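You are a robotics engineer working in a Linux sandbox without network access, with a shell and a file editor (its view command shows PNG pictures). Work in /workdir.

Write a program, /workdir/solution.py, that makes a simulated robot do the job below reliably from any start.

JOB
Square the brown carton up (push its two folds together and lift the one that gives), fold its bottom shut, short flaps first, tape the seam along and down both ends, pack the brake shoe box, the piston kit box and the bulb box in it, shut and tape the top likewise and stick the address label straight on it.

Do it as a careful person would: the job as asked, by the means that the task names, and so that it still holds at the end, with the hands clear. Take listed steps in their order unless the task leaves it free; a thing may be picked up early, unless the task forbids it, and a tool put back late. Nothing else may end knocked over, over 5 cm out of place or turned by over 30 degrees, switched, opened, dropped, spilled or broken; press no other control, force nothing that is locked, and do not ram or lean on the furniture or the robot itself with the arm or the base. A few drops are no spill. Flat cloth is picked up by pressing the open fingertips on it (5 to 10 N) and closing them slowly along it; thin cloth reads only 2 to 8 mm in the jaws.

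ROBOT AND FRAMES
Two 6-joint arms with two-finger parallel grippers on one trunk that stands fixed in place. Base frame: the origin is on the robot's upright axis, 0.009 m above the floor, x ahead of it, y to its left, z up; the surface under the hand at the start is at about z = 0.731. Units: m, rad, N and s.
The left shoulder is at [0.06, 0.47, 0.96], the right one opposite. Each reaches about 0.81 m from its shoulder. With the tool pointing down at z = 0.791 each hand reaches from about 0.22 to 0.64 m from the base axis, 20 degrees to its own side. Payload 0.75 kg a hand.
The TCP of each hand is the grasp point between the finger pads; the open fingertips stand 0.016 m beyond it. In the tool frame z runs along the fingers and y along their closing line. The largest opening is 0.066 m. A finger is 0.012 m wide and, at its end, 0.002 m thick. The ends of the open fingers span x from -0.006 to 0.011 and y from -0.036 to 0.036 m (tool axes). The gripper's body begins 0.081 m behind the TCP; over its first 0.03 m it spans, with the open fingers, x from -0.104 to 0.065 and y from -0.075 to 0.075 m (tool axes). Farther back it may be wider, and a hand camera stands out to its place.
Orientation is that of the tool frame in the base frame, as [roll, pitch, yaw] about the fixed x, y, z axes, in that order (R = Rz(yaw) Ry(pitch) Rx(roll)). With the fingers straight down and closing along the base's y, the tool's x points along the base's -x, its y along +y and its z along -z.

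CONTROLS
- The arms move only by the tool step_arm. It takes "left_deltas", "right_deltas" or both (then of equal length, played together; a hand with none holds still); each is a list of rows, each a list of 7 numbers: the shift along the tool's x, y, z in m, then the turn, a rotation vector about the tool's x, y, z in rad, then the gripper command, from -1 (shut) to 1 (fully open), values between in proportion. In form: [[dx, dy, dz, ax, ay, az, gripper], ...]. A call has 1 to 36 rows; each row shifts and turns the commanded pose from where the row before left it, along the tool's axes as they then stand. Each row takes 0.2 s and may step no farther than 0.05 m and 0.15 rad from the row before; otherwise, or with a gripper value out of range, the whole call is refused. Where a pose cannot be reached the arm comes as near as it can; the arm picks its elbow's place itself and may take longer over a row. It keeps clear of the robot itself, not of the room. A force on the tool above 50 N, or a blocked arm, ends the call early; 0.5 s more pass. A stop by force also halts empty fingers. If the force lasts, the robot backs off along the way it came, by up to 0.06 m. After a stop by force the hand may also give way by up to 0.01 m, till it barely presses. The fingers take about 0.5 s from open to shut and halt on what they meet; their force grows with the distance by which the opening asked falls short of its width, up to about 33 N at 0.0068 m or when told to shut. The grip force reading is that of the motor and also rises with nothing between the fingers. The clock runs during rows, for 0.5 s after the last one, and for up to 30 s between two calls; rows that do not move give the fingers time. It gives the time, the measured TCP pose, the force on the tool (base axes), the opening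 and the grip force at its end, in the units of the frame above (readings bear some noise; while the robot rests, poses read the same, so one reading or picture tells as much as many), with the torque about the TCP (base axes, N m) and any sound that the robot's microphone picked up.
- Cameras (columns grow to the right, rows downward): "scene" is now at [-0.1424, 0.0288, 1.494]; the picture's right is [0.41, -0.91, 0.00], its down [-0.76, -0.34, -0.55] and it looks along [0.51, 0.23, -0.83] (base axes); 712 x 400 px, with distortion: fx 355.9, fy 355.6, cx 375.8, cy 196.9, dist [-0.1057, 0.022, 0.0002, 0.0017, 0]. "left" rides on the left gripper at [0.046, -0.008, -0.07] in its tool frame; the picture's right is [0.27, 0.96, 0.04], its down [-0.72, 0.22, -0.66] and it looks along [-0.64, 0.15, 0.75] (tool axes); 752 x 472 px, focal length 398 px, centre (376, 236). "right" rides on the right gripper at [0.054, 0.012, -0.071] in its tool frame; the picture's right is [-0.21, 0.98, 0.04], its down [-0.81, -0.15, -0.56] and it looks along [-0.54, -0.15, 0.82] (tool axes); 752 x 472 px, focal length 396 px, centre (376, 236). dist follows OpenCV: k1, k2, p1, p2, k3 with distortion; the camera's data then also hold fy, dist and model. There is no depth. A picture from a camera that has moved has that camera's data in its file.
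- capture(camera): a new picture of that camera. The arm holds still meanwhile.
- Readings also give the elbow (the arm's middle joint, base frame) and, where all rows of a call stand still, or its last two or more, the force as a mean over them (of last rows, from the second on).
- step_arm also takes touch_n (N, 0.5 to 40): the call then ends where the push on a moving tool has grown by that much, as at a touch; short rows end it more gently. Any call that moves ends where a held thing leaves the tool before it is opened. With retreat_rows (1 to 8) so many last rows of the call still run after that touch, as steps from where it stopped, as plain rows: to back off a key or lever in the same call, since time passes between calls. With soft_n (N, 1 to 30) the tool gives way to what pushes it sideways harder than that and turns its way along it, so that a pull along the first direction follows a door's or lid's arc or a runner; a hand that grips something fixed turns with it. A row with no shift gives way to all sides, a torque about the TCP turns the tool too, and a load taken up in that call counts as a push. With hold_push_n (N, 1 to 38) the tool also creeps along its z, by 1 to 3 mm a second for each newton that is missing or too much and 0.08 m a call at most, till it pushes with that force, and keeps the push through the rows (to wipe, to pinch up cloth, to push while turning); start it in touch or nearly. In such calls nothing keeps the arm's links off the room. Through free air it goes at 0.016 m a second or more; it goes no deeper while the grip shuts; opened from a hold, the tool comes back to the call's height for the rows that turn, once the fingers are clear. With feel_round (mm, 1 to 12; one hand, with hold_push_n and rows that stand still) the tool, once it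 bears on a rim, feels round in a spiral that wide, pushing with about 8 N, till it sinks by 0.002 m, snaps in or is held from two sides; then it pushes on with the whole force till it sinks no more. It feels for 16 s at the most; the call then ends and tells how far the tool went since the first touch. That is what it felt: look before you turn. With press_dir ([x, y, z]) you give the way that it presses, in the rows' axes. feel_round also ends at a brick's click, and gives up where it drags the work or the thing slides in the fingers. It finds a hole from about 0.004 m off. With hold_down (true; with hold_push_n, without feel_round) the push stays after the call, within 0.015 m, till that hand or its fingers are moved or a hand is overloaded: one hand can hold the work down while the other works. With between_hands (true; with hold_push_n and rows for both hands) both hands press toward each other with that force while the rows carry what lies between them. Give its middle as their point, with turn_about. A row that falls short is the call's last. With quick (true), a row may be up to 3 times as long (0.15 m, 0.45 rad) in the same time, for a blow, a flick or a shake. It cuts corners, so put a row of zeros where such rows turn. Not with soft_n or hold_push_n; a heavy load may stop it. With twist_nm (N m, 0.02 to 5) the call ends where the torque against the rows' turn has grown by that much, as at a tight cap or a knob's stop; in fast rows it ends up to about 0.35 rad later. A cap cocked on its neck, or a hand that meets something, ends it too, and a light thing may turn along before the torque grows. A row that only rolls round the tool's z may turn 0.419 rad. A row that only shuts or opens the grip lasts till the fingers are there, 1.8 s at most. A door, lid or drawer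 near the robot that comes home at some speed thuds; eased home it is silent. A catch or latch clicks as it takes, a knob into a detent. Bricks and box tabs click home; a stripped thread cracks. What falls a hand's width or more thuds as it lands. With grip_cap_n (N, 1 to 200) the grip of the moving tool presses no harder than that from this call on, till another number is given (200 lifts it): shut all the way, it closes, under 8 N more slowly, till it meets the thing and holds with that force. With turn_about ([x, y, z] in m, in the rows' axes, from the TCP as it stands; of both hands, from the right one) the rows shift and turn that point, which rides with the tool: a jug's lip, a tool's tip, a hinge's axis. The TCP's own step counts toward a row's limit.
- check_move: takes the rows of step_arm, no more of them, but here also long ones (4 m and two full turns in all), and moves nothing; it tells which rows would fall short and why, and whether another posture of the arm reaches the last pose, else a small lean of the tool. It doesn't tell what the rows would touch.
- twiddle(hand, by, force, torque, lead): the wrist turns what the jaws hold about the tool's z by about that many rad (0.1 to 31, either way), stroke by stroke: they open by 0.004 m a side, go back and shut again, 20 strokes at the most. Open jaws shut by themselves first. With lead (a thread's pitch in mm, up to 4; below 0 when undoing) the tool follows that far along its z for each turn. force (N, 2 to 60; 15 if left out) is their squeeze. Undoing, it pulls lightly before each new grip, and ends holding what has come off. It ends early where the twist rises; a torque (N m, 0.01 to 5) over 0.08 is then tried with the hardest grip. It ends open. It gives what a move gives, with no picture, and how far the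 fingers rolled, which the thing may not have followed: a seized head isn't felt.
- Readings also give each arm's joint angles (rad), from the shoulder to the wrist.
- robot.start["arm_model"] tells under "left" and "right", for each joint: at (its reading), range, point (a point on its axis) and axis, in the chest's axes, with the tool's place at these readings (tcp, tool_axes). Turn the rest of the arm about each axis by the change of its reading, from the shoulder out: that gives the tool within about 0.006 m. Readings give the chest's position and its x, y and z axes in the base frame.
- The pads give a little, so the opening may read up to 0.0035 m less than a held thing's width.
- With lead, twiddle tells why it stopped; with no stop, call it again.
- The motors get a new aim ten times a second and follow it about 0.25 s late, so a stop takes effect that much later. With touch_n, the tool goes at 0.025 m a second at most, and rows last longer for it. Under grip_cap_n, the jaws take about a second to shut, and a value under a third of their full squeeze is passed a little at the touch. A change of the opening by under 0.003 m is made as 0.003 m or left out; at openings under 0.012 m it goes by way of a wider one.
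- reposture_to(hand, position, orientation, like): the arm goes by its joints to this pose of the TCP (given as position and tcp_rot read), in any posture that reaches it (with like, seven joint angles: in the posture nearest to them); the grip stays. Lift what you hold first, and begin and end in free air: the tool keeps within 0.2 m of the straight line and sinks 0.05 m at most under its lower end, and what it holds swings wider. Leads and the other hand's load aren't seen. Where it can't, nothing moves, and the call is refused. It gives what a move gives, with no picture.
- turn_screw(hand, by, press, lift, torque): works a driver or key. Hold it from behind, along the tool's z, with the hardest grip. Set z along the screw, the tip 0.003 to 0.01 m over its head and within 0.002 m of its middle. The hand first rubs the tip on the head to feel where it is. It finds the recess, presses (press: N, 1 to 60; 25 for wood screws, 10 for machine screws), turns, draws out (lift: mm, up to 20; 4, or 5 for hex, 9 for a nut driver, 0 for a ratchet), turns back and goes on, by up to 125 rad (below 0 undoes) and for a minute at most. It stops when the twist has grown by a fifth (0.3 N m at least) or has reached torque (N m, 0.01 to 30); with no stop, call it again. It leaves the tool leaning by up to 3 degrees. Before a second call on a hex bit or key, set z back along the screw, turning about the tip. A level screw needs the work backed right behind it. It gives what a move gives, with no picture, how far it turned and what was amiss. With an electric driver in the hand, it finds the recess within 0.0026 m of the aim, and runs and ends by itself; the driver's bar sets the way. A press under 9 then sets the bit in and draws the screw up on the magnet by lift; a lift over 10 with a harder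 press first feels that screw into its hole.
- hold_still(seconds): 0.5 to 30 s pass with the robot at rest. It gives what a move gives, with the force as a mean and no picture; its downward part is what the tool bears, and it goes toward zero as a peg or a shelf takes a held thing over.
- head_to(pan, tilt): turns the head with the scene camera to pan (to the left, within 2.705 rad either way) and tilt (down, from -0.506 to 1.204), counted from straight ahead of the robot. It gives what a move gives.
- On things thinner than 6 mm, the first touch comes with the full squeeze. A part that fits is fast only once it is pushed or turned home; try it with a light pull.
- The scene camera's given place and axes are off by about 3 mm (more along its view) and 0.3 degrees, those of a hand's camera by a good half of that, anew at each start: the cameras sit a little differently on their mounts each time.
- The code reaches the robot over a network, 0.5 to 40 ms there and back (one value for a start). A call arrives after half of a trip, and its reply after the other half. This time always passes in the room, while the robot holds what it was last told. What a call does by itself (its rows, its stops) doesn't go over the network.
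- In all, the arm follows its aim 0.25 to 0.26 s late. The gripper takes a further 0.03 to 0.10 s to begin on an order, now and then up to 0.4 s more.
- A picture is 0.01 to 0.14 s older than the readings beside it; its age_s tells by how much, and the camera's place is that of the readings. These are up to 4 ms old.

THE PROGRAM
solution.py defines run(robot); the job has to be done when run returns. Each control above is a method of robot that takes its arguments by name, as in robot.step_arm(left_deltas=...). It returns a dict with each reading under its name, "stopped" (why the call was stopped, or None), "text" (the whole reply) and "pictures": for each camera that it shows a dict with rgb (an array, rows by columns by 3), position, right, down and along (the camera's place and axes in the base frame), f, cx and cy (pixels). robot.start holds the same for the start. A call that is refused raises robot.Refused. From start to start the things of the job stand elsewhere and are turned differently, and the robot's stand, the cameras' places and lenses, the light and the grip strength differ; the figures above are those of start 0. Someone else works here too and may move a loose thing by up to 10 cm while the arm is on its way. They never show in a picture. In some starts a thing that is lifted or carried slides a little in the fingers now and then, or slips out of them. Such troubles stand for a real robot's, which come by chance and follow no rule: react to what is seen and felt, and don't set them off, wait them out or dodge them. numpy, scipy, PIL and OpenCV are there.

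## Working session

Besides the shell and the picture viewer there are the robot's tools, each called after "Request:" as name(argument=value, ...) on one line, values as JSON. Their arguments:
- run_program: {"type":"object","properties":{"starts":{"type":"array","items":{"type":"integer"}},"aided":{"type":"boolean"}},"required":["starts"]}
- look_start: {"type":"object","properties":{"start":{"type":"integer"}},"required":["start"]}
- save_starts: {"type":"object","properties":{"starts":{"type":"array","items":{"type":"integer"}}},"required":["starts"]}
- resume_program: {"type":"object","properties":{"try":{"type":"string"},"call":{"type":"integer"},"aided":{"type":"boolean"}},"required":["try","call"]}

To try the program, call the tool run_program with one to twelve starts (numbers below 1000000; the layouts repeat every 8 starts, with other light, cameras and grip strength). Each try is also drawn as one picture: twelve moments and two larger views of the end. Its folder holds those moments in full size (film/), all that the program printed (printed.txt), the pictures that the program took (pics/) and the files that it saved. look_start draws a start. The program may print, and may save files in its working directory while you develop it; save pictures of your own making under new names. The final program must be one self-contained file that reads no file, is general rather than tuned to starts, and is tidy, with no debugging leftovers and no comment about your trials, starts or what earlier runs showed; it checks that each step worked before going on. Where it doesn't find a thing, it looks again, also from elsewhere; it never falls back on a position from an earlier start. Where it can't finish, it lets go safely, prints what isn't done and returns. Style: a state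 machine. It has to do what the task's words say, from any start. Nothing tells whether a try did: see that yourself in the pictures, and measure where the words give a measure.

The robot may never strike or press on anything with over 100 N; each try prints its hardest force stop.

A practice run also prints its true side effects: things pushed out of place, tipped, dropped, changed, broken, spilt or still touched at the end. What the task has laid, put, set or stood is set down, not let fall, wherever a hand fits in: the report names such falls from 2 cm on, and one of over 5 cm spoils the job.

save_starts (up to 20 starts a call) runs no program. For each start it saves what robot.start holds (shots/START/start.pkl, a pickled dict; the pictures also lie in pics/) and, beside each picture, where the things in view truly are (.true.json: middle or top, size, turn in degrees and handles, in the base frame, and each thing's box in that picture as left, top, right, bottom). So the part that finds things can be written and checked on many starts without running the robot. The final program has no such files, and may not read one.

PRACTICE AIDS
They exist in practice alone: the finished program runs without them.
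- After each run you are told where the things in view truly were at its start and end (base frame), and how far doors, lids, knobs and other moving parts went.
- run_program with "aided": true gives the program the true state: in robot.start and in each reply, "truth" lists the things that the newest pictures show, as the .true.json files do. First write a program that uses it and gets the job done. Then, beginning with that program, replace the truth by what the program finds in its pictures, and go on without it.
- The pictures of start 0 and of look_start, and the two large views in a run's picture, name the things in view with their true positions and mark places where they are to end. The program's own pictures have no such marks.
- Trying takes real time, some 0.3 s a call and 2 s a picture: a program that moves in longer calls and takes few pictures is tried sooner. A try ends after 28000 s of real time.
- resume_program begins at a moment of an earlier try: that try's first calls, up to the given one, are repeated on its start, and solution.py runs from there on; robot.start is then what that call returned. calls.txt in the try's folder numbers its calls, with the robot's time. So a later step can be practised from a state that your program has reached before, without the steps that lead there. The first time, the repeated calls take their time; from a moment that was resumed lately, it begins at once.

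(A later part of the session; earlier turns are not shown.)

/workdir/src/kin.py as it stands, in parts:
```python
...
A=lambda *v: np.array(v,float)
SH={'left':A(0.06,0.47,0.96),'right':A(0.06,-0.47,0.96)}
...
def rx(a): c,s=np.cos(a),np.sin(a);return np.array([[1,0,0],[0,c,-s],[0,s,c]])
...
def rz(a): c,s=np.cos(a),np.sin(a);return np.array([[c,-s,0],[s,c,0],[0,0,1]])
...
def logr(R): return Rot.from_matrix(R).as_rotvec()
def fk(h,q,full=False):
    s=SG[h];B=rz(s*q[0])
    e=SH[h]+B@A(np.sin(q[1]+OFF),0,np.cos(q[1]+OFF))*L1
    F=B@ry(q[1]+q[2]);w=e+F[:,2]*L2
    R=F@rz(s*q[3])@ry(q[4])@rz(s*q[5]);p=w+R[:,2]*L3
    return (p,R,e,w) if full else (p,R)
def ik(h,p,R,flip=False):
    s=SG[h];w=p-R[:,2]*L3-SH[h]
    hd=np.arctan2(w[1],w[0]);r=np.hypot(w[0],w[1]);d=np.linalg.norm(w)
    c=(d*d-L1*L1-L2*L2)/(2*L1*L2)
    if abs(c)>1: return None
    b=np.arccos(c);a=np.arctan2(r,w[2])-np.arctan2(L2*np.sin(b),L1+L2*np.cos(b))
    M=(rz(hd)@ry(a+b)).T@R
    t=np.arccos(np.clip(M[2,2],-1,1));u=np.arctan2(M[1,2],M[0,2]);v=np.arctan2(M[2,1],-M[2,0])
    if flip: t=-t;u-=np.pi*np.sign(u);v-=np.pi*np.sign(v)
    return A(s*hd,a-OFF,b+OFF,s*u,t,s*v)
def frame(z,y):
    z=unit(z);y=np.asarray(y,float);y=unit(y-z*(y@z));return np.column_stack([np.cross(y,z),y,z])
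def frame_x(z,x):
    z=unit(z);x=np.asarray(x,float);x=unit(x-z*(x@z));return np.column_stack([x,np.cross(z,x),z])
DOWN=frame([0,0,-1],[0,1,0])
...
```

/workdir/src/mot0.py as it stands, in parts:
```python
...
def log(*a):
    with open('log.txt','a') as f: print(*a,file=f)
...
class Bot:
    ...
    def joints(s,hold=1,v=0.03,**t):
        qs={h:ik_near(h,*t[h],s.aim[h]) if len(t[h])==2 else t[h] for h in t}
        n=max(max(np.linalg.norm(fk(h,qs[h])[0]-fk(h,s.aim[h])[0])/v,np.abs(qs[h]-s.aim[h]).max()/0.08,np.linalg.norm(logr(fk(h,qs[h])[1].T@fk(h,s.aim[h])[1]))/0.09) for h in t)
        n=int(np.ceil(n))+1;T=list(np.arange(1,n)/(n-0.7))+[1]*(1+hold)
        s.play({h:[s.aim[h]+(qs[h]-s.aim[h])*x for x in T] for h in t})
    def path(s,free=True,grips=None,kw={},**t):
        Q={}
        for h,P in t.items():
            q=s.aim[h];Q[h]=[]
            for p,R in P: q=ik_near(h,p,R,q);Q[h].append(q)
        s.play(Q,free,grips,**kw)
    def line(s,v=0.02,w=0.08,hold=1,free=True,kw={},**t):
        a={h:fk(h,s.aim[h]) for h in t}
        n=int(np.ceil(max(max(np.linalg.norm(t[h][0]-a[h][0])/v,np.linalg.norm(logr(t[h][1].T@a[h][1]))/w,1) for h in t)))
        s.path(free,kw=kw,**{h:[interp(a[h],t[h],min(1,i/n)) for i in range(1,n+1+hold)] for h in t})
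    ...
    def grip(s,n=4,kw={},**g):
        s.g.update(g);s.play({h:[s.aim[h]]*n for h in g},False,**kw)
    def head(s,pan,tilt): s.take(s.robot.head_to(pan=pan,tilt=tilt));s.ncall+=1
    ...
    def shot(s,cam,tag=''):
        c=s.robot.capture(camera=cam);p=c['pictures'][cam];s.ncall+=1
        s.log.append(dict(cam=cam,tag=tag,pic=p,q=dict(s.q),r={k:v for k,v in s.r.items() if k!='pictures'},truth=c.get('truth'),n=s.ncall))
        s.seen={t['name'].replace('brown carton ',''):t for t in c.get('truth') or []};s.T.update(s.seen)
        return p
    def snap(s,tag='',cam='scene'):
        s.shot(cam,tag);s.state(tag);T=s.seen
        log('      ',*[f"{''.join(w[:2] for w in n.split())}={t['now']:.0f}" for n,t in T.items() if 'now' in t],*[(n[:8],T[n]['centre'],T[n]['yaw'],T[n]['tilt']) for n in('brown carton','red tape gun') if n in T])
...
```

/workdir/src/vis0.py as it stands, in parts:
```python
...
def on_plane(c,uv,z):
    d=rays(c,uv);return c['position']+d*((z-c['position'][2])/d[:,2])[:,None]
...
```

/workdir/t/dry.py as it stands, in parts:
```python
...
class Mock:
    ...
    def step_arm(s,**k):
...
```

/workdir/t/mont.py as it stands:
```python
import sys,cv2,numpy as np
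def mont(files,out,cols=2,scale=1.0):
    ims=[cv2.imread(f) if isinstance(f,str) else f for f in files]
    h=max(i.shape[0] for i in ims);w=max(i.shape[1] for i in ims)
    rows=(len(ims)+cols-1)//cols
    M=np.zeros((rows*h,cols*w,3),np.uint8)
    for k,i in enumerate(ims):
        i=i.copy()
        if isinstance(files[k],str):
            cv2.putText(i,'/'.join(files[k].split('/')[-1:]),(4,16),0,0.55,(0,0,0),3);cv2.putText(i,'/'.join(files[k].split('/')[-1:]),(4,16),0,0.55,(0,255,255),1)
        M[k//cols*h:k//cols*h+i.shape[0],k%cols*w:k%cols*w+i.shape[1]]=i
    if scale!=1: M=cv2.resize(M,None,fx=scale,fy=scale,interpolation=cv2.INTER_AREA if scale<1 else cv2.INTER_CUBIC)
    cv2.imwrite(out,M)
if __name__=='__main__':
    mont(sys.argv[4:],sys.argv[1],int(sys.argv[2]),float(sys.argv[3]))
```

View /workdir/t/a.png

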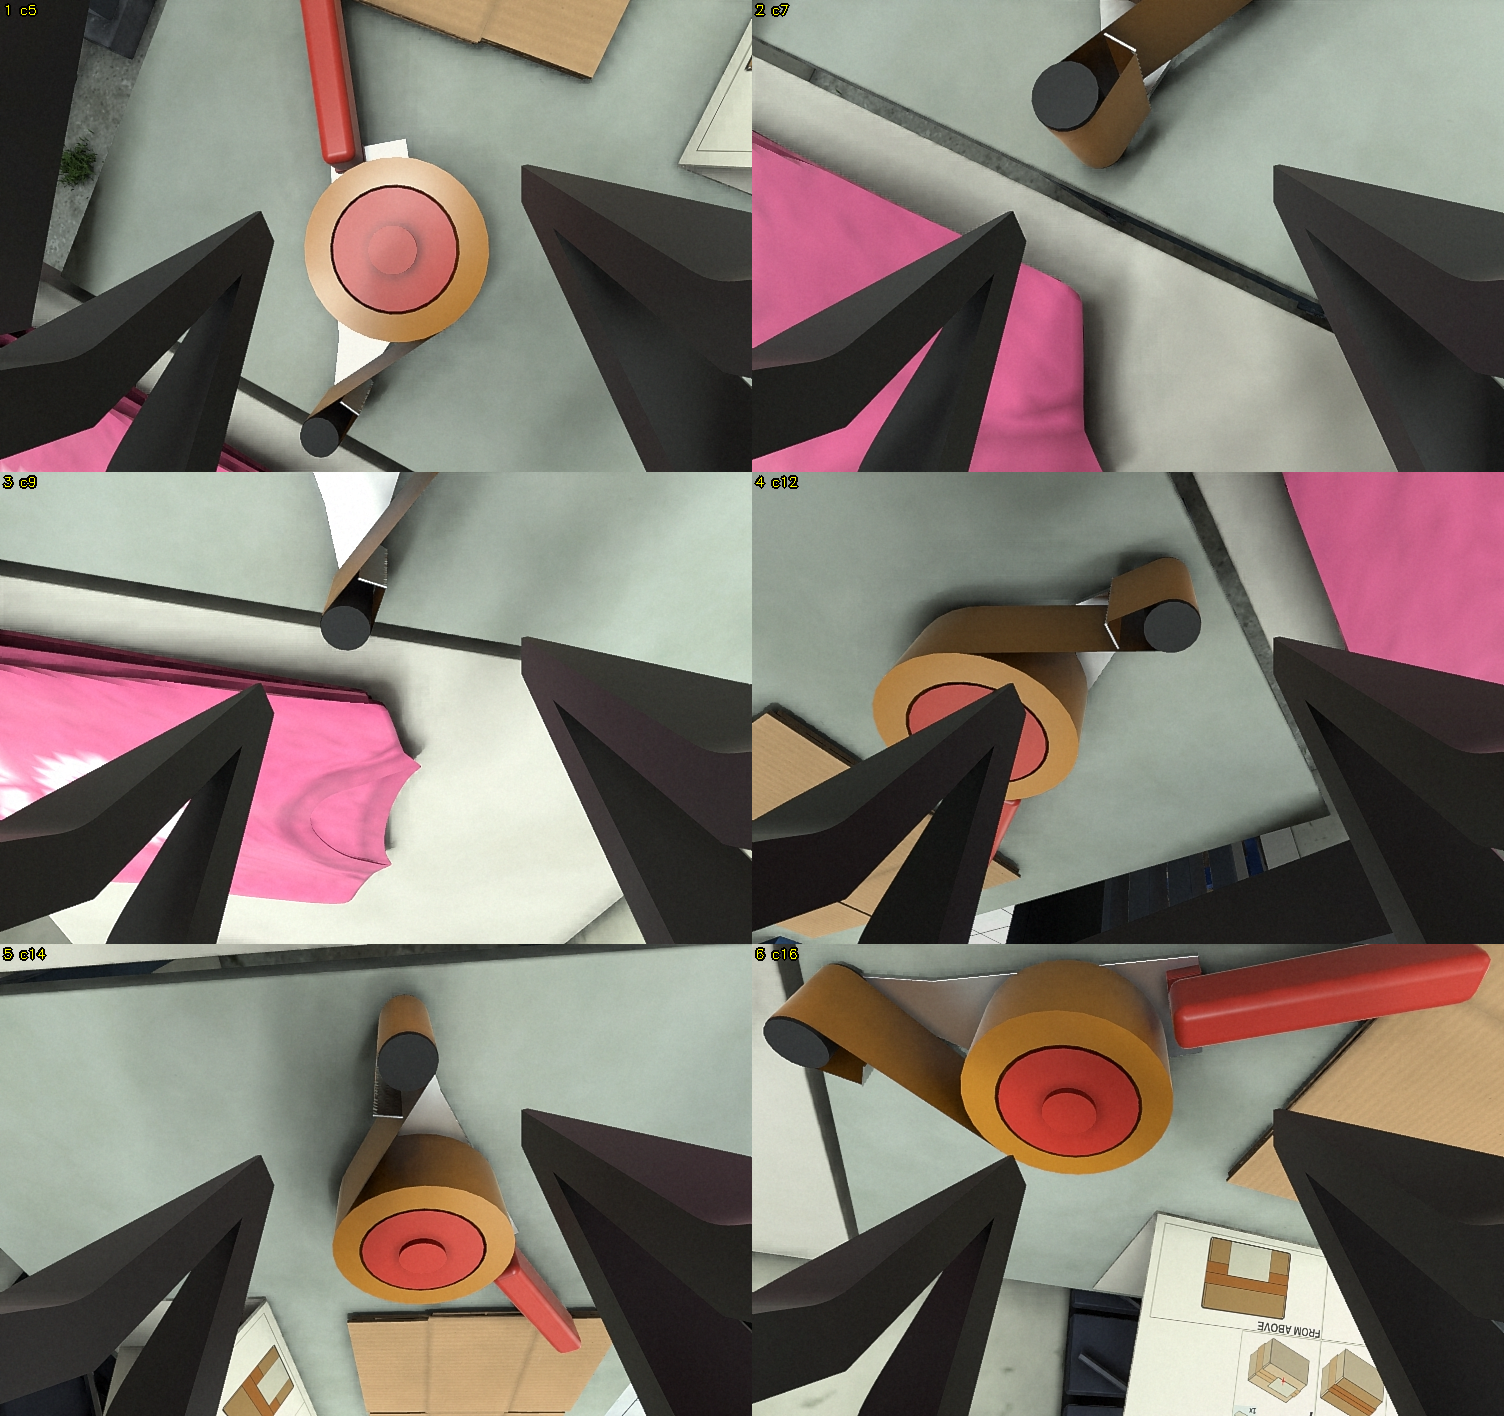

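View /workdir/t/b.png

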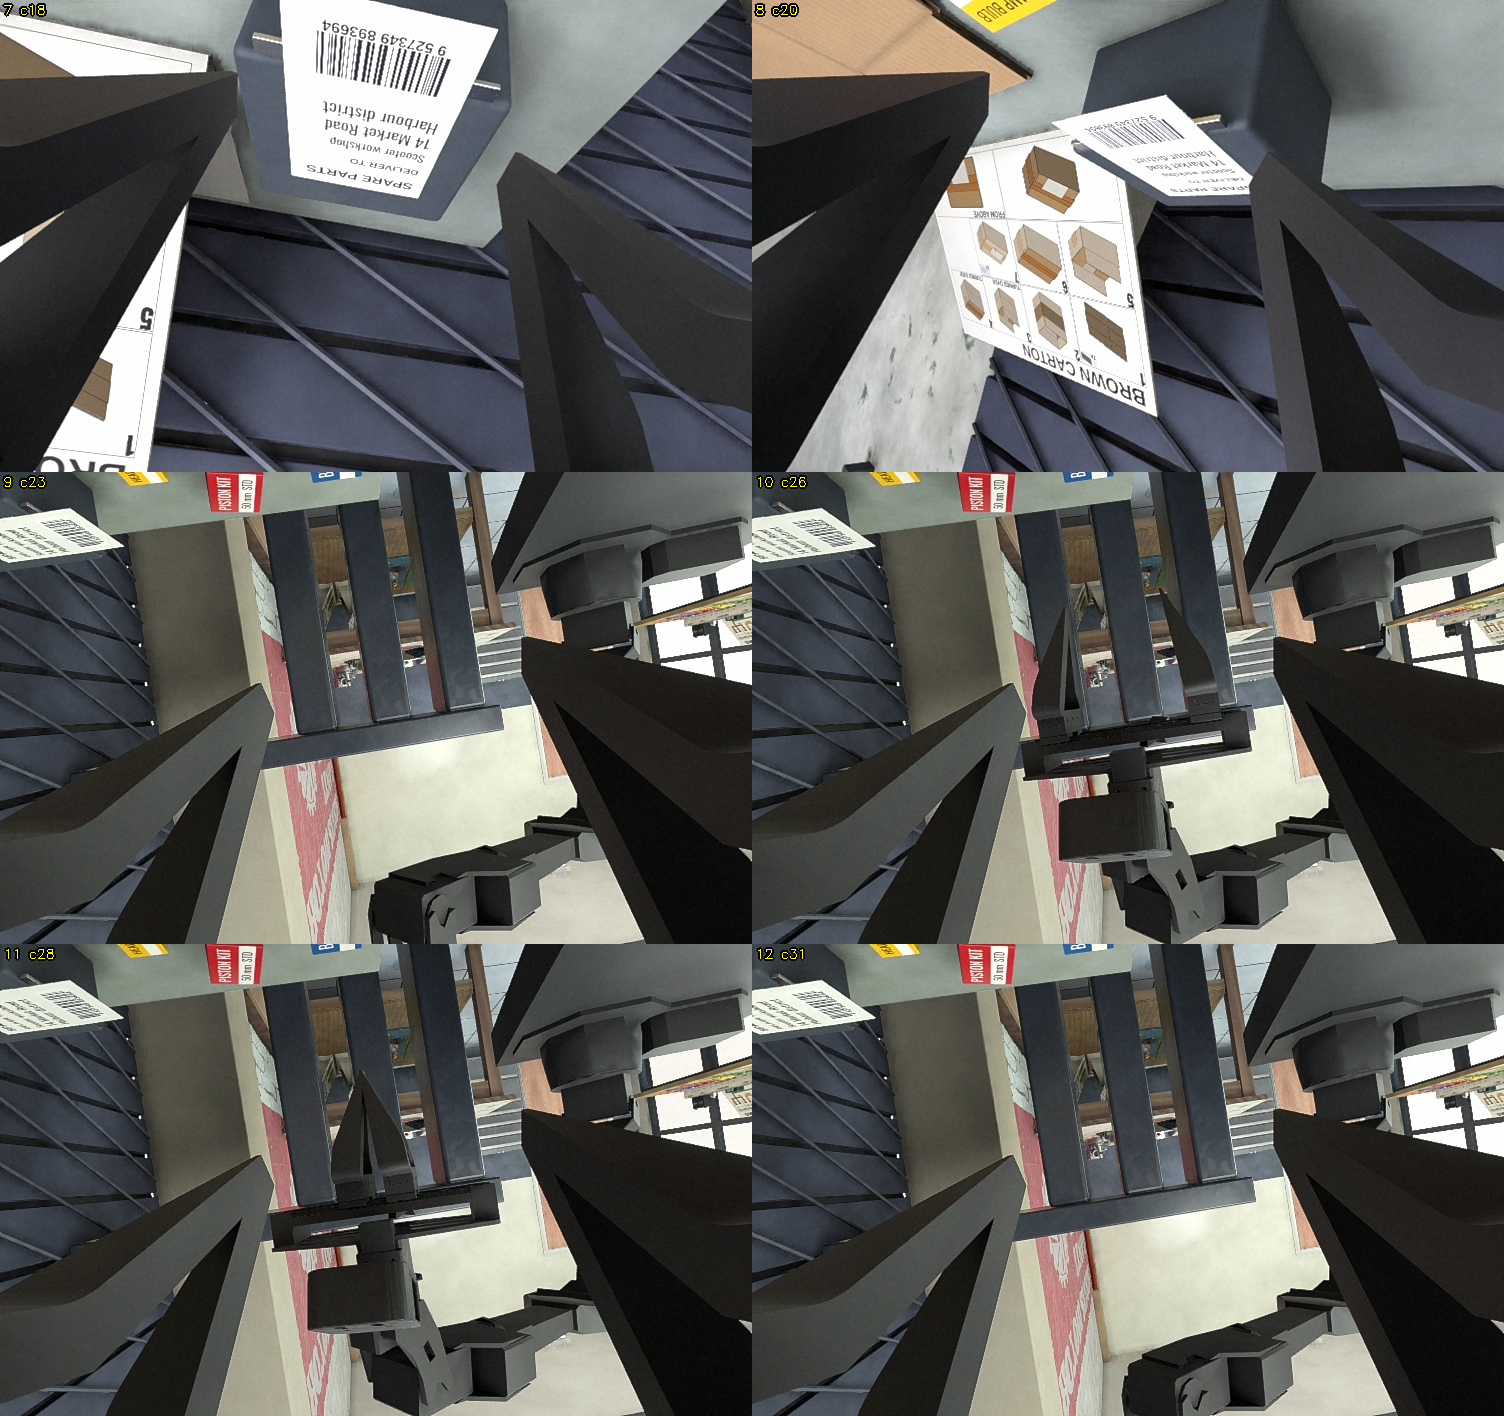

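```bash
cd /workdir; cat runs/007_start0/log.txt | grep -v '^\['; cat > t/lib.py <<'E'
exec(open('/workdir/src/kin.py').read());exec(open('/workdir/src/vis0.py').read());exec(open('/workdir/src/mot0.py').read())
import sys,glob;sys.path.insert(0,'/workdir/t')
from mont import mont
def load(r): return pickle.load(open(sorted(glob.glob(f'/workdir/runs/{r}*'))[-1]+'/log.pkl','rb'))
def truecam(l,s=0):
    h=l['cam'];c=dict(l['pic'])
    if h=='scene': return c
    q=np.delete(l['r'][h+'_joint angles'],2);p0,R0=fk(h,q);p1,R1=fk(h,l['q'][h]);D=R1@R0.T
    c['position']=p1+D@(c['position']-p0)
    for k in('right','down','along'): c[k]=D@c[k]
    return c
E
python3 - <<'E'
exec(open('t/lib.py').read())
L=load('007')
for l in L[9:]: print(l['r']['left_position'],l['r']['left_joint angles'])
print([t for l in L for t in l['truth'] if 'gun' in t['name']][:1])
c=truecam(L[1]);o=A(0.403,-0.457,0);R=rz(np.radians(-69))
def g(c,uv,z,n): p=R.T@(on_plane(c,uv,z)[0]-o);print(n,(p[:2]*1000).round(1));return p
for n,uv,z in[('roll c',(396,249),.784),('roll l',(304,249),.784),('roll r',(489,249),.784),('roller',(319,437),.786),('roller l',(300,437),.786),('blade tip',(358,413),.786),('blade root',(341,402),.786),('h end l',(324,163),.772),('h end r',(354,161),.772),('h l',(301,1),.772),('h r',(334,1),.772)]: g(c,uv,z,n)
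c=truecam(L[2])
for n,uv,z in[('roller',(313,95),.786),('roller l',(280,97),.786),('roller r',(346,93),.786),('blade tip',(385,52),.786),('blade root',(353,34),.786)]: g(c,uv,z,n)
c=truecam(L[4])
for n,uv,z in[('roller',(420,154),.786),('roller r',(449,154),.786),('blade tip',(354,151),.786),('blade root',(366,176),.786)]: g(c,uv,z,n)
c=truecam(L[6])
for n,uv,z in[('roller',(44,97),.786),('roll',(317,160),.784),('h top far l',(426,103),.775),('h top far r',(726,57),.775),('h bot near l',(418,39),.745),('h bot near r',(715,0),.745)]: g(c,uv,z,n)
a=L[2]['pic']['rgb'][0:200,240:460,::-1];b=L[11]['pic']['rgb'][100:472,250:560,::-1]
b=(255*(b/255.)**0.55).astype(np.uint8)
mont([cv2.resize(a,None,fx=3,fy=3,interpolation=2),cv2.resize(b,None,fx=1.7,fy=1.7,interpolation=2)],'t/a.png',2)
E
```

```text
[0.3875, 0.0261, 1.3343] [0.934, 0.482, 0.0, 1.267, -0.007, -1.419, -2.176]
[0.3524, 0.081, 0.9467] [0.922, 0.471, 0.0, 1.281, 0.012, 1.377, -0.595]
[0.3517, 0.0821, 0.9467] [0.922, 0.469, 0.0, 1.281, 0.01, 1.384, -0.593]
[0.3874, 0.0322, 1.3436] [0.93, 0.471, 0.0, 1.257, 0.003, -1.415, -0.583]
[{'name': 'red tape gun', 'centre': [0.403, -0.457, 0.76], 'size': [0.307, 0.125, 0.058], 'yaw': -69.0, 'tilt': 0, 'foot_top_z': [0.731, 0.789], 'handles': [[0.354, -0.375, 0.76]]}]
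roll c [34.  10.8]
roll l [ 26.  -45.1]
roll r [41.6 63.2]
roller [139.7 -52.2]
roller l [138.9 -64.2]
blade tip [127.1 -26. ]
blade root [119.8 -35.4]
h end l [-26.3 -28. ]
h end r [-24.1  -8.6]
h l [-131.2  -27.4]
h r [-126.    -6.2]
roller [137.6 -53. ]
roller l [135.9 -65.2]
roller r [139.3 -41.2]
blade tip [127.5 -26. ]
blade root [118.4 -36.3]
roller [141.7 -53.4]
roller r [147.1 -64.4]
blade tip [130.7 -27.5]
blade root [121.8 -37.1]
roller [139.3 -54.2]
roll [34.1  4.8]
h top far l [-24.7 -11.7]
h top far r [-156.4   -9. ]
h bot near l [-24.9 -28.3]
h bot near r [-162.3  -19.8]
```

View /workdir/t/a.png

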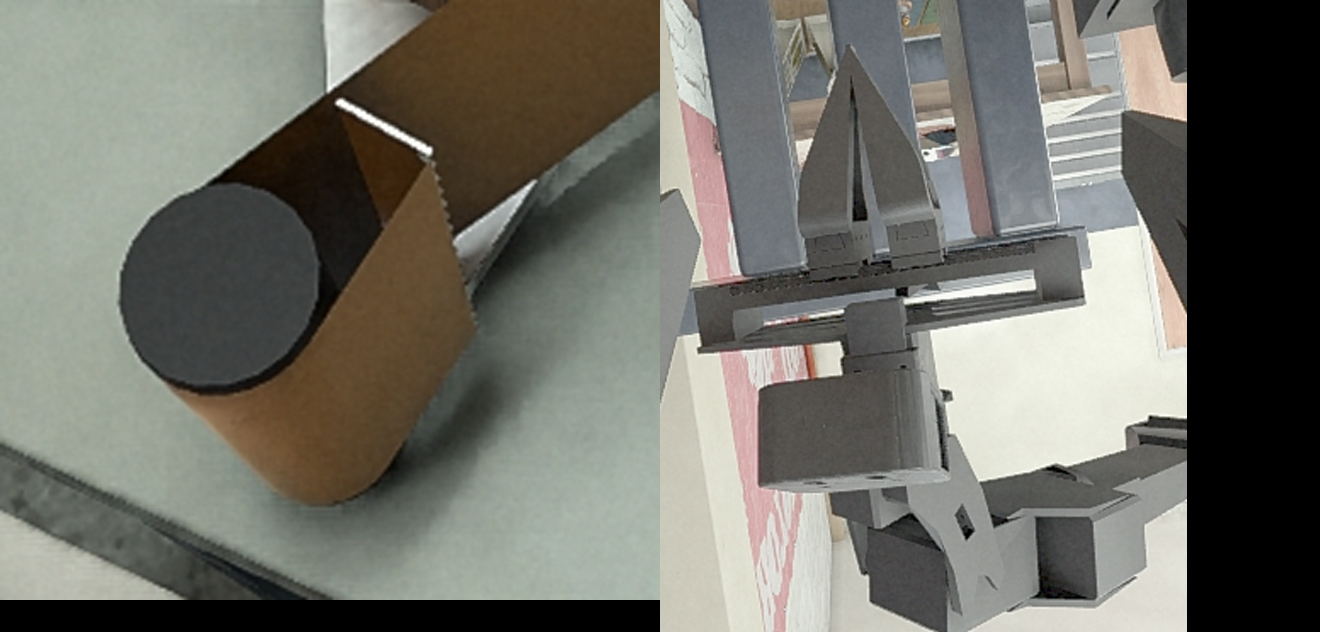

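```bash
cd /workdir; sed -i 's/u-=np.pi\*np.sign(u);v-=np.pi\*np.sign(v)/u-=np.copysign(np.pi,u);v-=np.copysign(np.pi,v)/' src/kin.py
cat >> src/mot0.py <<'E'
rad=np.radians
def tip(p,R,y=0.0,x=0.0): return p-R@A(x,y,0.016),R
E
cat > exp/e5.py <<'E'
START=3
def main(b):
    o=A(0.428,0.043,0.7327);u=rz(rad(-86.8))[:,0];v=np.cross(Z,u)
    b.head(0,0.95)
    def L(tilt,z=0.003,d=0.0):
        R=frame_x(u*np.sin(tilt)-Z*np.cos(tilt),-u);return tip(o-u*(0.116+d)+Z*z,R)
    def Rr(th,d=0.0,up=0):
        e=u*np.cos(th)+Z*np.sin(th);n=u*np.sin(th)-Z*np.cos(th)
        el=rad(35)
        R=frame(-u*np.cos(el)-Z*np.sin(el),Z)
        return tip(o+u*(0.11+d)+Z*(0.004+up)+e*(0.146-0.014*min(1,th/0.5))+n*0.003,R,-0.033)
    b.g['left']=0.6
    b.joints(left=L(rad(15),0.06,0.01),right=Rr(0,0.02,0.05));b.snap('above')
    b.line(left=L(rad(15),0.0,0.01),right=Rr(0,0.02,-0.002),v=0.01);b.snap('down');b.shot('right');b.shot('left')
    b.line(left=L(rad(15),-0.002),right=Rr(0,0,-0.001),v=0.004,free=False);b.snap('in');b.shot('right')
    a=0
    for t in (15,30,45,60,75,90):
        ths=rad(np.linspace(a,t,9)[1:]);a=t
        b.path(False,left=[L(max(rad(15),th-rad(48)),-0.002+0.03*max(0,th-rad(60))/rad(30)) for th in ths],right=[Rr(th) for th in ths]);b.snap(str(t))
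    b.shot('right')
    b.line(right=Rr(rad(90),0.04,0.0),v=0.005);b.snap('rel')
    b.line(right=Rr(rad(90),0.12,0.02),left=L(rad(42),0.1,0.03),v=0.01);b.snap('rel')
    b.grip(15,left=1);b.snap('wait')
E
./mk exp/e5.py; python3 t/dry.py 3
```

```text
dry done 29
```

Request:
run_program(starts=[3], aided=true)

```text
start 3: the program ran to its end; ended at 33 s after 29 calls; force stops 1, the hardest at 50 N; side effects: none; picture: runs/008_start3/film.png
truly, at the start (base frame, m): brown carton middle [0.428, 0.043, 0.735], turned -87.0 degrees; brake shoe box middle [0.302, 0.265, 0.755], turned -77.0 degrees; brown carton inside top [0.383, 0.041, 0.811], turned -87.0 degrees; piston kit box middle [0.388, 0.317, 0.757], turned -77.0 degrees; bulb box middle [0.465, 0.276, 0.753], turned -92.0 degrees; address label middle [0.573, 0.283, 0.808], turned -82.0 degrees; label feeder middle [0.598, 0.287, 0.77], turned -82.0 degrees; brown carton left bottom flap middle [0.341, 0.074, 0.741], turned to 0.0 degrees (shut 90.0, open 0.0); brown carton front bottom flap middle [0.339, 0.038, 0.735], turned to 0.0 degrees (shut 90.0, open 0.0); brown carton back bottom flap middle [0.348, -0.111, 0.744], turned to 0.0 degrees (shut 90.0, open 0.0); brown carton left wall middle [0.426, 0.078, 0.741], turned to 2.0 degrees (shut 90.0, open 0.0); brown carton back wall middle [0.436, -0.106, 0.744], turned to 178.0 degrees (shut 90.0, open 0.0); brown carton left top flap middle [0.511, 0.083, 0.741], turned to 0.0 degrees (shut 90.0, open 0.0); brown carton front top flap middle [0.517, 0.048, 0.735], turned to 0.0 degrees (shut 90.0, open 0.0); brown carton back top flap middle [0.525, -0.101, 0.744], turned to 0.0 degrees (shut 90.0, open 0.0)
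truly, at the end (base frame, m): brown carton middle [0.427, 0.046, 0.735], turned -87.0 degrees; brake shoe box middle [0.302, 0.265, 0.755], turned -77.0 degrees; brown carton inside top [0.382, 0.044, 0.811], turned -87.0 degrees; piston kit box middle [0.388, 0.317, 0.757], turned -77.0 degrees; bulb box middle [0.465, 0.276, 0.753], turned -92.0 degrees; address label middle [0.573, 0.283, 0.808], turned -82.0 degrees; brown carton left wall middle [0.425, 0.082, 0.741], turned to 2.0 degrees (shut 90.0, open 0.0); brown carton left bottom flap middle [0.34, 0.077, 0.741], turned to 0.0 degrees (shut 90.0, open 0.0); brown carton left top flap middle [0.51, 0.086, 0.741], turned to 0.0 degrees (shut 90.0, open 0.0); brown carton right wall middle [0.436, -0.139, 0.737], turned to 2.0 degrees (shut 90.0, open 0.0); brown carton back wall middle [0.434, -0.103, 0.744], turned to 178.0 degrees (shut 90.0, open 0.0); brown carton front bottom flap middle [0.338, 0.042, 0.735], turned to -0.0 degrees (shut 90.0, open 0.0); brown carton front top flap middle [0.516, 0.051, 0.735], turned to -0.0 degrees (shut 90.0, open 0.0); brown carton back bottom flap middle [0.345, -0.108, 0.744], turned to 0.0 degrees (shut 90.0, open 0.0); brown carton back top flap middle [0.523, -0.099, 0.744], turned to 0.0 degrees (shut 90.0, open 0.0); label feeder middle [0.598, 0.287, 0.77], turned -82.0 degrees
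truly, parts that move: brown carton left bottom flap turns from 90 (shut) to 0 (open) degrees: 0 at the start, 0 to 0 on the way, 0 at the end; brown carton front bottom flap turns from 90 (shut) to 0 (open) degrees: 0 at the start, 0 to 0 on the way, -0 at the end; brown carton back bottom flap turns from 90 (shut) to 0 (open) degrees: 0 at the start, 0 to 0 on the way, 0 at the end; brown carton left wall turns from 90 (shut) to 0 (open) degrees: 2 at the start, 2 to 2 on the way, 2 at the end; brown carton back wall turns from 90 (shut) to 0 (open) degrees: 178 at the start, 178 to 178 on the way, 178 at the end; brown carton left top flap turns from 90 (shut) to 0 (open) degrees: 0 at the start, 0 to 0 on the way, 0 at the end; brown carton front top flap turns from 90 (shut) to 0 (open) degrees: 0 at the start, 0 to 0 on the way, -0 at the end; brown carton back top flap turns from 90 (shut) to 0 (open) degrees: 0 at the start, 0 to 0 on the way, 0 at the end
```

```bash
cd /workdir; python3 t/v.py -l -c 160,40,320,210 -s 1.2 -n 4
```

```text
3 above l [0.422  0.1725 0.8072] err [0. 0. 0.] F [-6.3, 5.0, 2.2] w 0.053 r [ 0.4401 -0.2245  0.8148] err [0. 0. 0.] F [8.6, 1.7, -6.2] w 0.066
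       lewa=2 bawa=178 lebofl=0 letofl=0 babofl=0 batofl=0 frbofl=0 frtofl=0 ('brown ca', [0.428, 0.043, 0.735], -87.0, 0) ('red tape', [0.512, -0.348, 0.762], -6.0, 0)
5 down l [0.4177 0.174  0.7506] err [0. 0. 0.] F [-6.3, 3.6, 11.8] w 0.0536 r [ 0.4458 -0.2258  0.7751] err [0. 0. 0.] F [-6.6, -1.1, 4.8] w 0.066
       lewa=2 bawa=178 lebofl=0 letofl=0 babofl=0 batofl=0 frbofl=0 frtofl=0 ('brown ca', [0.428, 0.043, 0.735], -87.0, 0) ('red tape', [0.513, -0.35, 0.762], -3.0, 0)
STOP stopped in row 7 (left hand): the force on the tool passed its limit at 50 N (the readings are from after the stop); the commanded pose is now the measured one
   note ['stops so far: 1, the hardest at 50 N', 'stopped in row 7 (left hand): the force on the tool passed its limit at 50 N (the readings are from after the stop); the commanded pose is now the measured one']
9 in l [0.4208 0.1734 0.7509] err [0. 0. 0.] F [-6.8, 2.6, 11.5] w 0.0536 r [ 0.4462 -0.2186  0.7725] err [0. 0. 0.] F [1.1, -0.7, 1.4] w 0.0657
       riwa=2 lewa=2 bawa=178 ribofl=-0 ritofl=-0 lebofl=0 letofl=0 babofl=0 batofl=0 frbofl=0 ('brown ca', [0.428, 0.043, 0.735], -87.0, 0)
   note ['stops so far: 1, the hardest at 50 N']
12 15 l [0.421  0.169  0.7505] err [-0.  6.  4.] F [-10.1, 13.5, 10.6] w 0.0528 r [ 0.4361 -0.1989  0.8038] err [-5. -3. -2.] F [8.2, 1.7, -7.2] w 0.066
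       lewa=2 riwa=2 bawa=178 ribofl=-0 lebofl=0 letofl=0 ritofl=-0 babofl=0 batofl=0 frbofl=-0 ('brown ca', [0.427, 0.046, 0.735], -87.0, 0)
   note ['stops so far: 1, the hardest at 50 N']
14 30 l [0.421  0.169  0.7505] err [-0.  6.  4.] F [-9.8, 13.2, 11.6] w 0.0529 r [ 0.4376 -0.1794  0.8337] err [-3. -3. -3.] F [-0.6, -1.1, -5.9] w 0.066
       lewa=2 riwa=2 bawa=178 lebofl=0 letofl=0 ribofl=-0 ritofl=-0 babofl=0 frbofl=-0 batofl=0 ('brown ca', [0.427, 0.046, 0.735], -87.0, 0)
   note ['stops so far: 1, the hardest at 50 N']
16 45 l [0.421  0.169  0.7505] err [-0.  6.  4.] F [-10.0, 13.4, 11.6] w 0.0529 r [ 0.4358 -0.1608  0.861 ] err [-3. -5. -3.] F [-0.9, 0.0, -5.5] w 0.066
       lewa=2 lebofl=0 letofl=0 riwa=2 bawa=178 ribofl=-0 frbofl=-0 frtofl=-0 babofl=0 ritofl=-0 ('brown ca', [0.427, 0.046, 0.735], -87.0, 0)
   note ['stops so far: 1, the hardest at 50 N']
18 60 l [0.421  0.169  0.7505] err [-0.  6.  4.] F [-9.0, 13.1, 11.4] w 0.0529 r [ 0.4321 -0.1329  0.8821] err [-6. -3. -4.] F [0.6, -0.1, -6.6] w 0.066
       lewa=2 lebofl=0 letofl=0 bawa=178 riwa=2 frbofl=-0 frtofl=-0 babofl=0 ribofl=-0 batofl=0 ('brown ca', [0.427, 0.046, 0.735], -87.0, 0)
   note ['stops so far: 1, the hardest at 50 N']
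20 75 l [0.4186 0.1692 0.7594] err [-3.  3. -1.] F [8.1, -4.8, -6.4] w 0.0524 r [ 0.4303 -0.1017  0.8971] err [-6. -4. -3.] F [-6.7, -4.4, 0.2] w 0.066
       lewa=2 lebofl=0 letofl=0 frbofl=-0 bawa=178 frtofl=-0 riwa=2 babofl=0 ribofl=-0 batofl=0 ('brown ca', [0.427, 0.046, 0.735], -87.0, 0)
   note ['stops so far: 1, the hardest at 50 N']
22 90 l [0.4181 0.1702 0.7758] err [-3.  1.  3.] F [1.9, -1.4, 3.2] w 0.0524 r [ 0.4298 -0.0677  0.9062] err [-4. -4.  1.] F [-7.5, -5.5, 2.2] w 0.066
       lewa=2 lebofl=0 letofl=0 frbofl=-0 frtofl=-0 bawa=178 riwa=2 babofl=0 batofl=0 ribofl=-0 ('brown ca', [0.427, 0.046, 0.735], -87.0, 0)
   note ['stops so far: 1, the hardest at 50 N']
25 rel l [0.4179 0.17   0.776 ] err [-3.  0.  3.] F [1.7, -2.2, 2.8] w 0.0524 r [ 0.43   -0.1078  0.901 ] err [0. 0. 0.] F [8.4, 6.5, -4.9] w 0.066
       lewa=2 lebofl=0 letofl=0 frbofl=-0 bawa=178 frtofl=-0 babofl=0 batofl=0 ('brown ca', [0.427, 0.046, 0.735], -87.0, 0)
   note ['stops so far: 1, the hardest at 50 N']
27 rel l [0.4158 0.2024 0.8457] err [0. 0. 0.] F [8.0, -3.9, -4.6] w 0.0524 r [ 0.441  -0.1837  0.9264] err [0. 0. 0.] F [8.9, 4.7, -4.0] w 0.066
       lewa=2 lebofl=0 letofl=0 bawa=178 frbofl=-0 frtofl=-0 babofl=0 batofl=0 ('brown ca', [0.427, 0.046, 0.735], -87.0, 0) ('red tape', [0.513, -0.35, 0.762], -3.0, 0)
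   note ['stops so far: 1, the hardest at 50 N']
29 wait l [0.4149 0.202  0.8459] err [-1. -0.  0.] F [6.4, -3.6, -4.4] w 0.066 r [ 0.441  -0.1837  0.9264] err [0. 0. 0.] F [9.8, 3.0, -3.6] w 0.066
       lewa=2 lebofl=0 letofl=0 bawa=178 frbofl=-0 frtofl=-0 babofl=0 batofl=0 ('brown ca', [0.427, 0.046, 0.735], -87.0, 0) ('red tape', [0.513, -0.35, 0.762], -3.0, 0)
```

View /workdir/t/a.png

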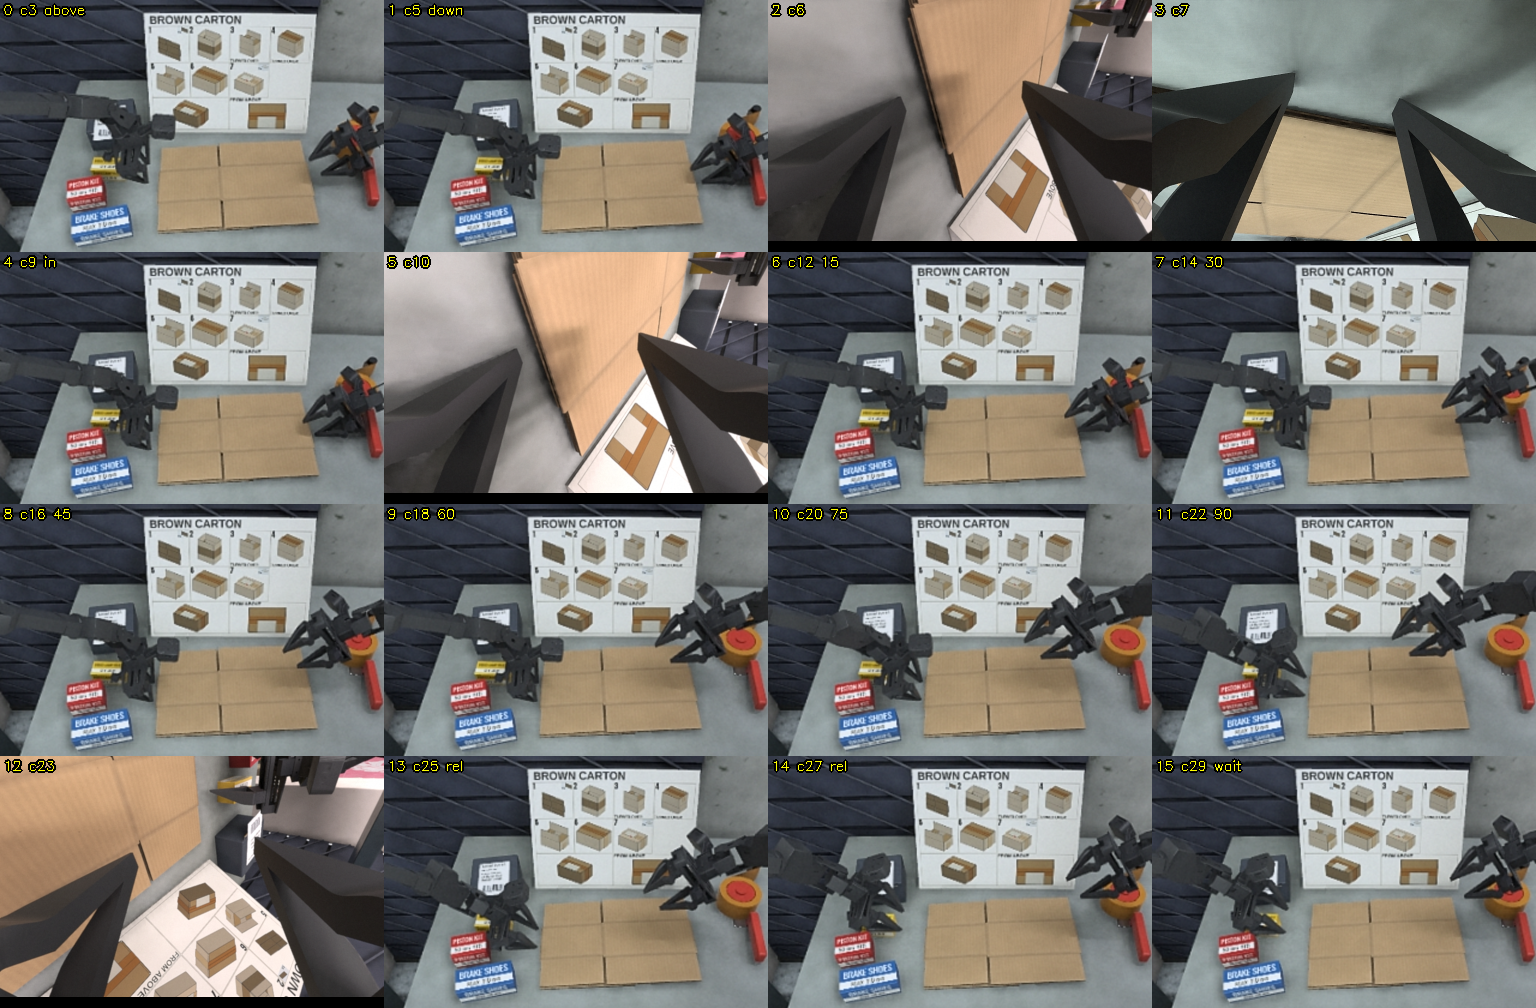

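```bash
cd /workdir; cat > exp/e6.py <<'E'
START=3
def main(b):
    robot=b.robot;D=[]
    b.joints(right=(A(0.3,-0.2,0.85),DOWN),left=(A(0.4,0.15,0.95),rx(-0.5)@DOWN),hold=3)
    qc={h:b.q[h]-b.off[h]+b.lead[h] for h in SH}
    def step(tag,**t):
        rows={}
        for h,q in t.items():
            P=fk(h,qc[h]);N=fk(h,q);qc[h]=q
            rows[h+'_deltas']=[[*map(float,P[1].T@(N[0]-P[0])),*map(float,logr(P[1].T@N[1])),1]]+[[0,0,0,0,0,0,1]]*3
        r=robot.step_arm(**rows);D.append((tag,dict(qc),{k:v for k,v in r.items() if k not in('pictures','truth')}));return r
    seq=[1]*9+[-1]*14+[1]*10
    for j,d in ((1,0.005),(2,0.004)):
        for s in seq: step(j,right=qc['right']+np.eye(6)[j]*d*s,left=qc['left']+np.eye(6)[{1:0,2:4}[j]]*0.002*s)
    for i in range(3):
        p,R=fk('right',qc['right']);step('d',right=ik('right',p-Z*0.029,R))
    for i in range(30):
        p,R=fk('right',qc['right']);r=step('p',right=ik('right',p-Z*0.002,R))
        if r['right_force'][2]>25: break
    for i in range(16):
        p,R=fk('right',qc['right']);r=step('u',right=ik('right',p+Z*0.002,R))
    pickle.dump(D,open('d.pkl','wb'))
E
./mk exp/e6.py; python3 t/dry.py 3
```

```text
dry done 116
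```

Request:
run_program(starts=[3], aided=true)

```text
start 3: the program ran to its end; ended at 131 s after 95 calls; force stops 0; side effects: none; picture: runs/009_start3/film.png
truly, at the start (base frame, m): brown carton middle [0.428, 0.043, 0.735], turned -87.0 degrees; brake shoe box middle [0.302, 0.265, 0.755], turned -77.0 degrees; brown carton inside top [0.383, 0.041, 0.811], turned -87.0 degrees; piston kit box middle [0.388, 0.317, 0.757], turned -77.0 degrees; bulb box middle [0.465, 0.276, 0.753], turned -92.0 degrees; address label middle [0.573, 0.283, 0.808], turned -82.0 degrees; label feeder middle [0.598, 0.287, 0.77], turned -82.0 degrees; brown carton left bottom flap middle [0.341, 0.074, 0.741], turned to 0.0 degrees (shut 90.0, open 0.0); brown carton front bottom flap middle [0.339, 0.038, 0.735], turned to 0.0 degrees (shut 90.0, open 0.0); brown carton back bottom flap middle [0.348, -0.111, 0.744], turned to 0.0 degrees (shut 90.0, open 0.0); brown carton left wall middle [0.426, 0.078, 0.741], turned to 2.0 degrees (shut 90.0, open 0.0); brown carton back wall middle [0.436, -0.106, 0.744], turned to 178.0 degrees (shut 90.0, open 0.0); brown carton left top flap middle [0.511, 0.083, 0.741], turned to 0.0 degrees (shut 90.0, open 0.0); brown carton front top flap middle [0.517, 0.048, 0.735], turned to 0.0 degrees (shut 90.0, open 0.0); brown carton back top flap middle [0.525, -0.101, 0.744], turned to 0.0 degrees (shut 90.0, open 0.0)
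truly, at the end (base frame, m): brown carton middle [0.428, 0.043, 0.735], turned -87.0 degrees; brake shoe box middle [0.302, 0.265, 0.755], turned -77.0 degrees; brown carton inside top [0.383, 0.041, 0.811], turned -87.0 degrees; piston kit box middle [0.388, 0.317, 0.757], turned -77.0 degrees; bulb box middle [0.465, 0.276, 0.753], turned -92.0 degrees; address label middle [0.573, 0.283, 0.808], turned -82.0 degrees; brown carton right bottom flap middle [0.354, -0.146, 0.737], turned to -0.0 degrees (shut 90.0, open 0.0); brown carton back bottom flap middle [0.348, -0.111, 0.744], turned to 0.0 degrees (shut 90.0, open 0.0); brown carton back wall middle [0.436, -0.106, 0.744], turned to 178.0 degrees (shut 90.0, open 0.0); brown carton left wall middle [0.426, 0.078, 0.741], turned to 2.0 degrees (shut 90.0, open 0.0); brown carton left bottom flap middle [0.341, 0.074, 0.741], turned to 0.0 degrees (shut 90.0, open 0.0); brown carton left top flap middle [0.511, 0.083, 0.741], turned to 0.0 degrees (shut 90.0, open 0.0); brown carton front bottom flap middle [0.339, 0.038, 0.735], turned to 0.0 degrees (shut 90.0, open 0.0); brown carton back top flap middle [0.525, -0.101, 0.744], turned to 0.0 degrees (shut 90.0, open 0.0); brown carton front top flap middle [0.517, 0.048, 0.735], turned to 0.0 degrees (shut 90.0, open 0.0); red tape gun middle [0.512, -0.348, 0.762], turned -6.0 degrees
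truly, parts that move: brown carton left bottom flap turns from 90 (shut) to 0 (open) degrees: 0 at the start, 0 to 0 on the way, 0 at the end; brown carton front bottom flap turns from 90 (shut) to 0 (open) degrees: 0 at the start, 0 to 0 on the way, 0 at the end; brown carton back bottom flap turns from 90 (shut) to 0 (open) degrees: 0 at the start, 0 to 0 on the way, 0 at the end; brown carton left wall turns from 90 (shut) to 0 (open) degrees: 2 at the start, 2 to 2 on the way, 2 at the end; brown carton back wall turns from 90 (shut) to 0 (open) degrees: 178 at the start, 178 to 178 on the way, 178 at the end; brown carton left top flap turns from 90 (shut) to 0 (open) degrees: 0 at the start, 0 to 0 on the way, 0 at the end; brown carton front top flap turns from 90 (shut) to 0 (open) degrees: 0 at the start, 0 to 0 on the way, 0 at the end; brown carton back top flap turns from 90 (shut) to 0 (open) degrees: 0 at the start, 0 to 0 on the way, 0 at the end
```

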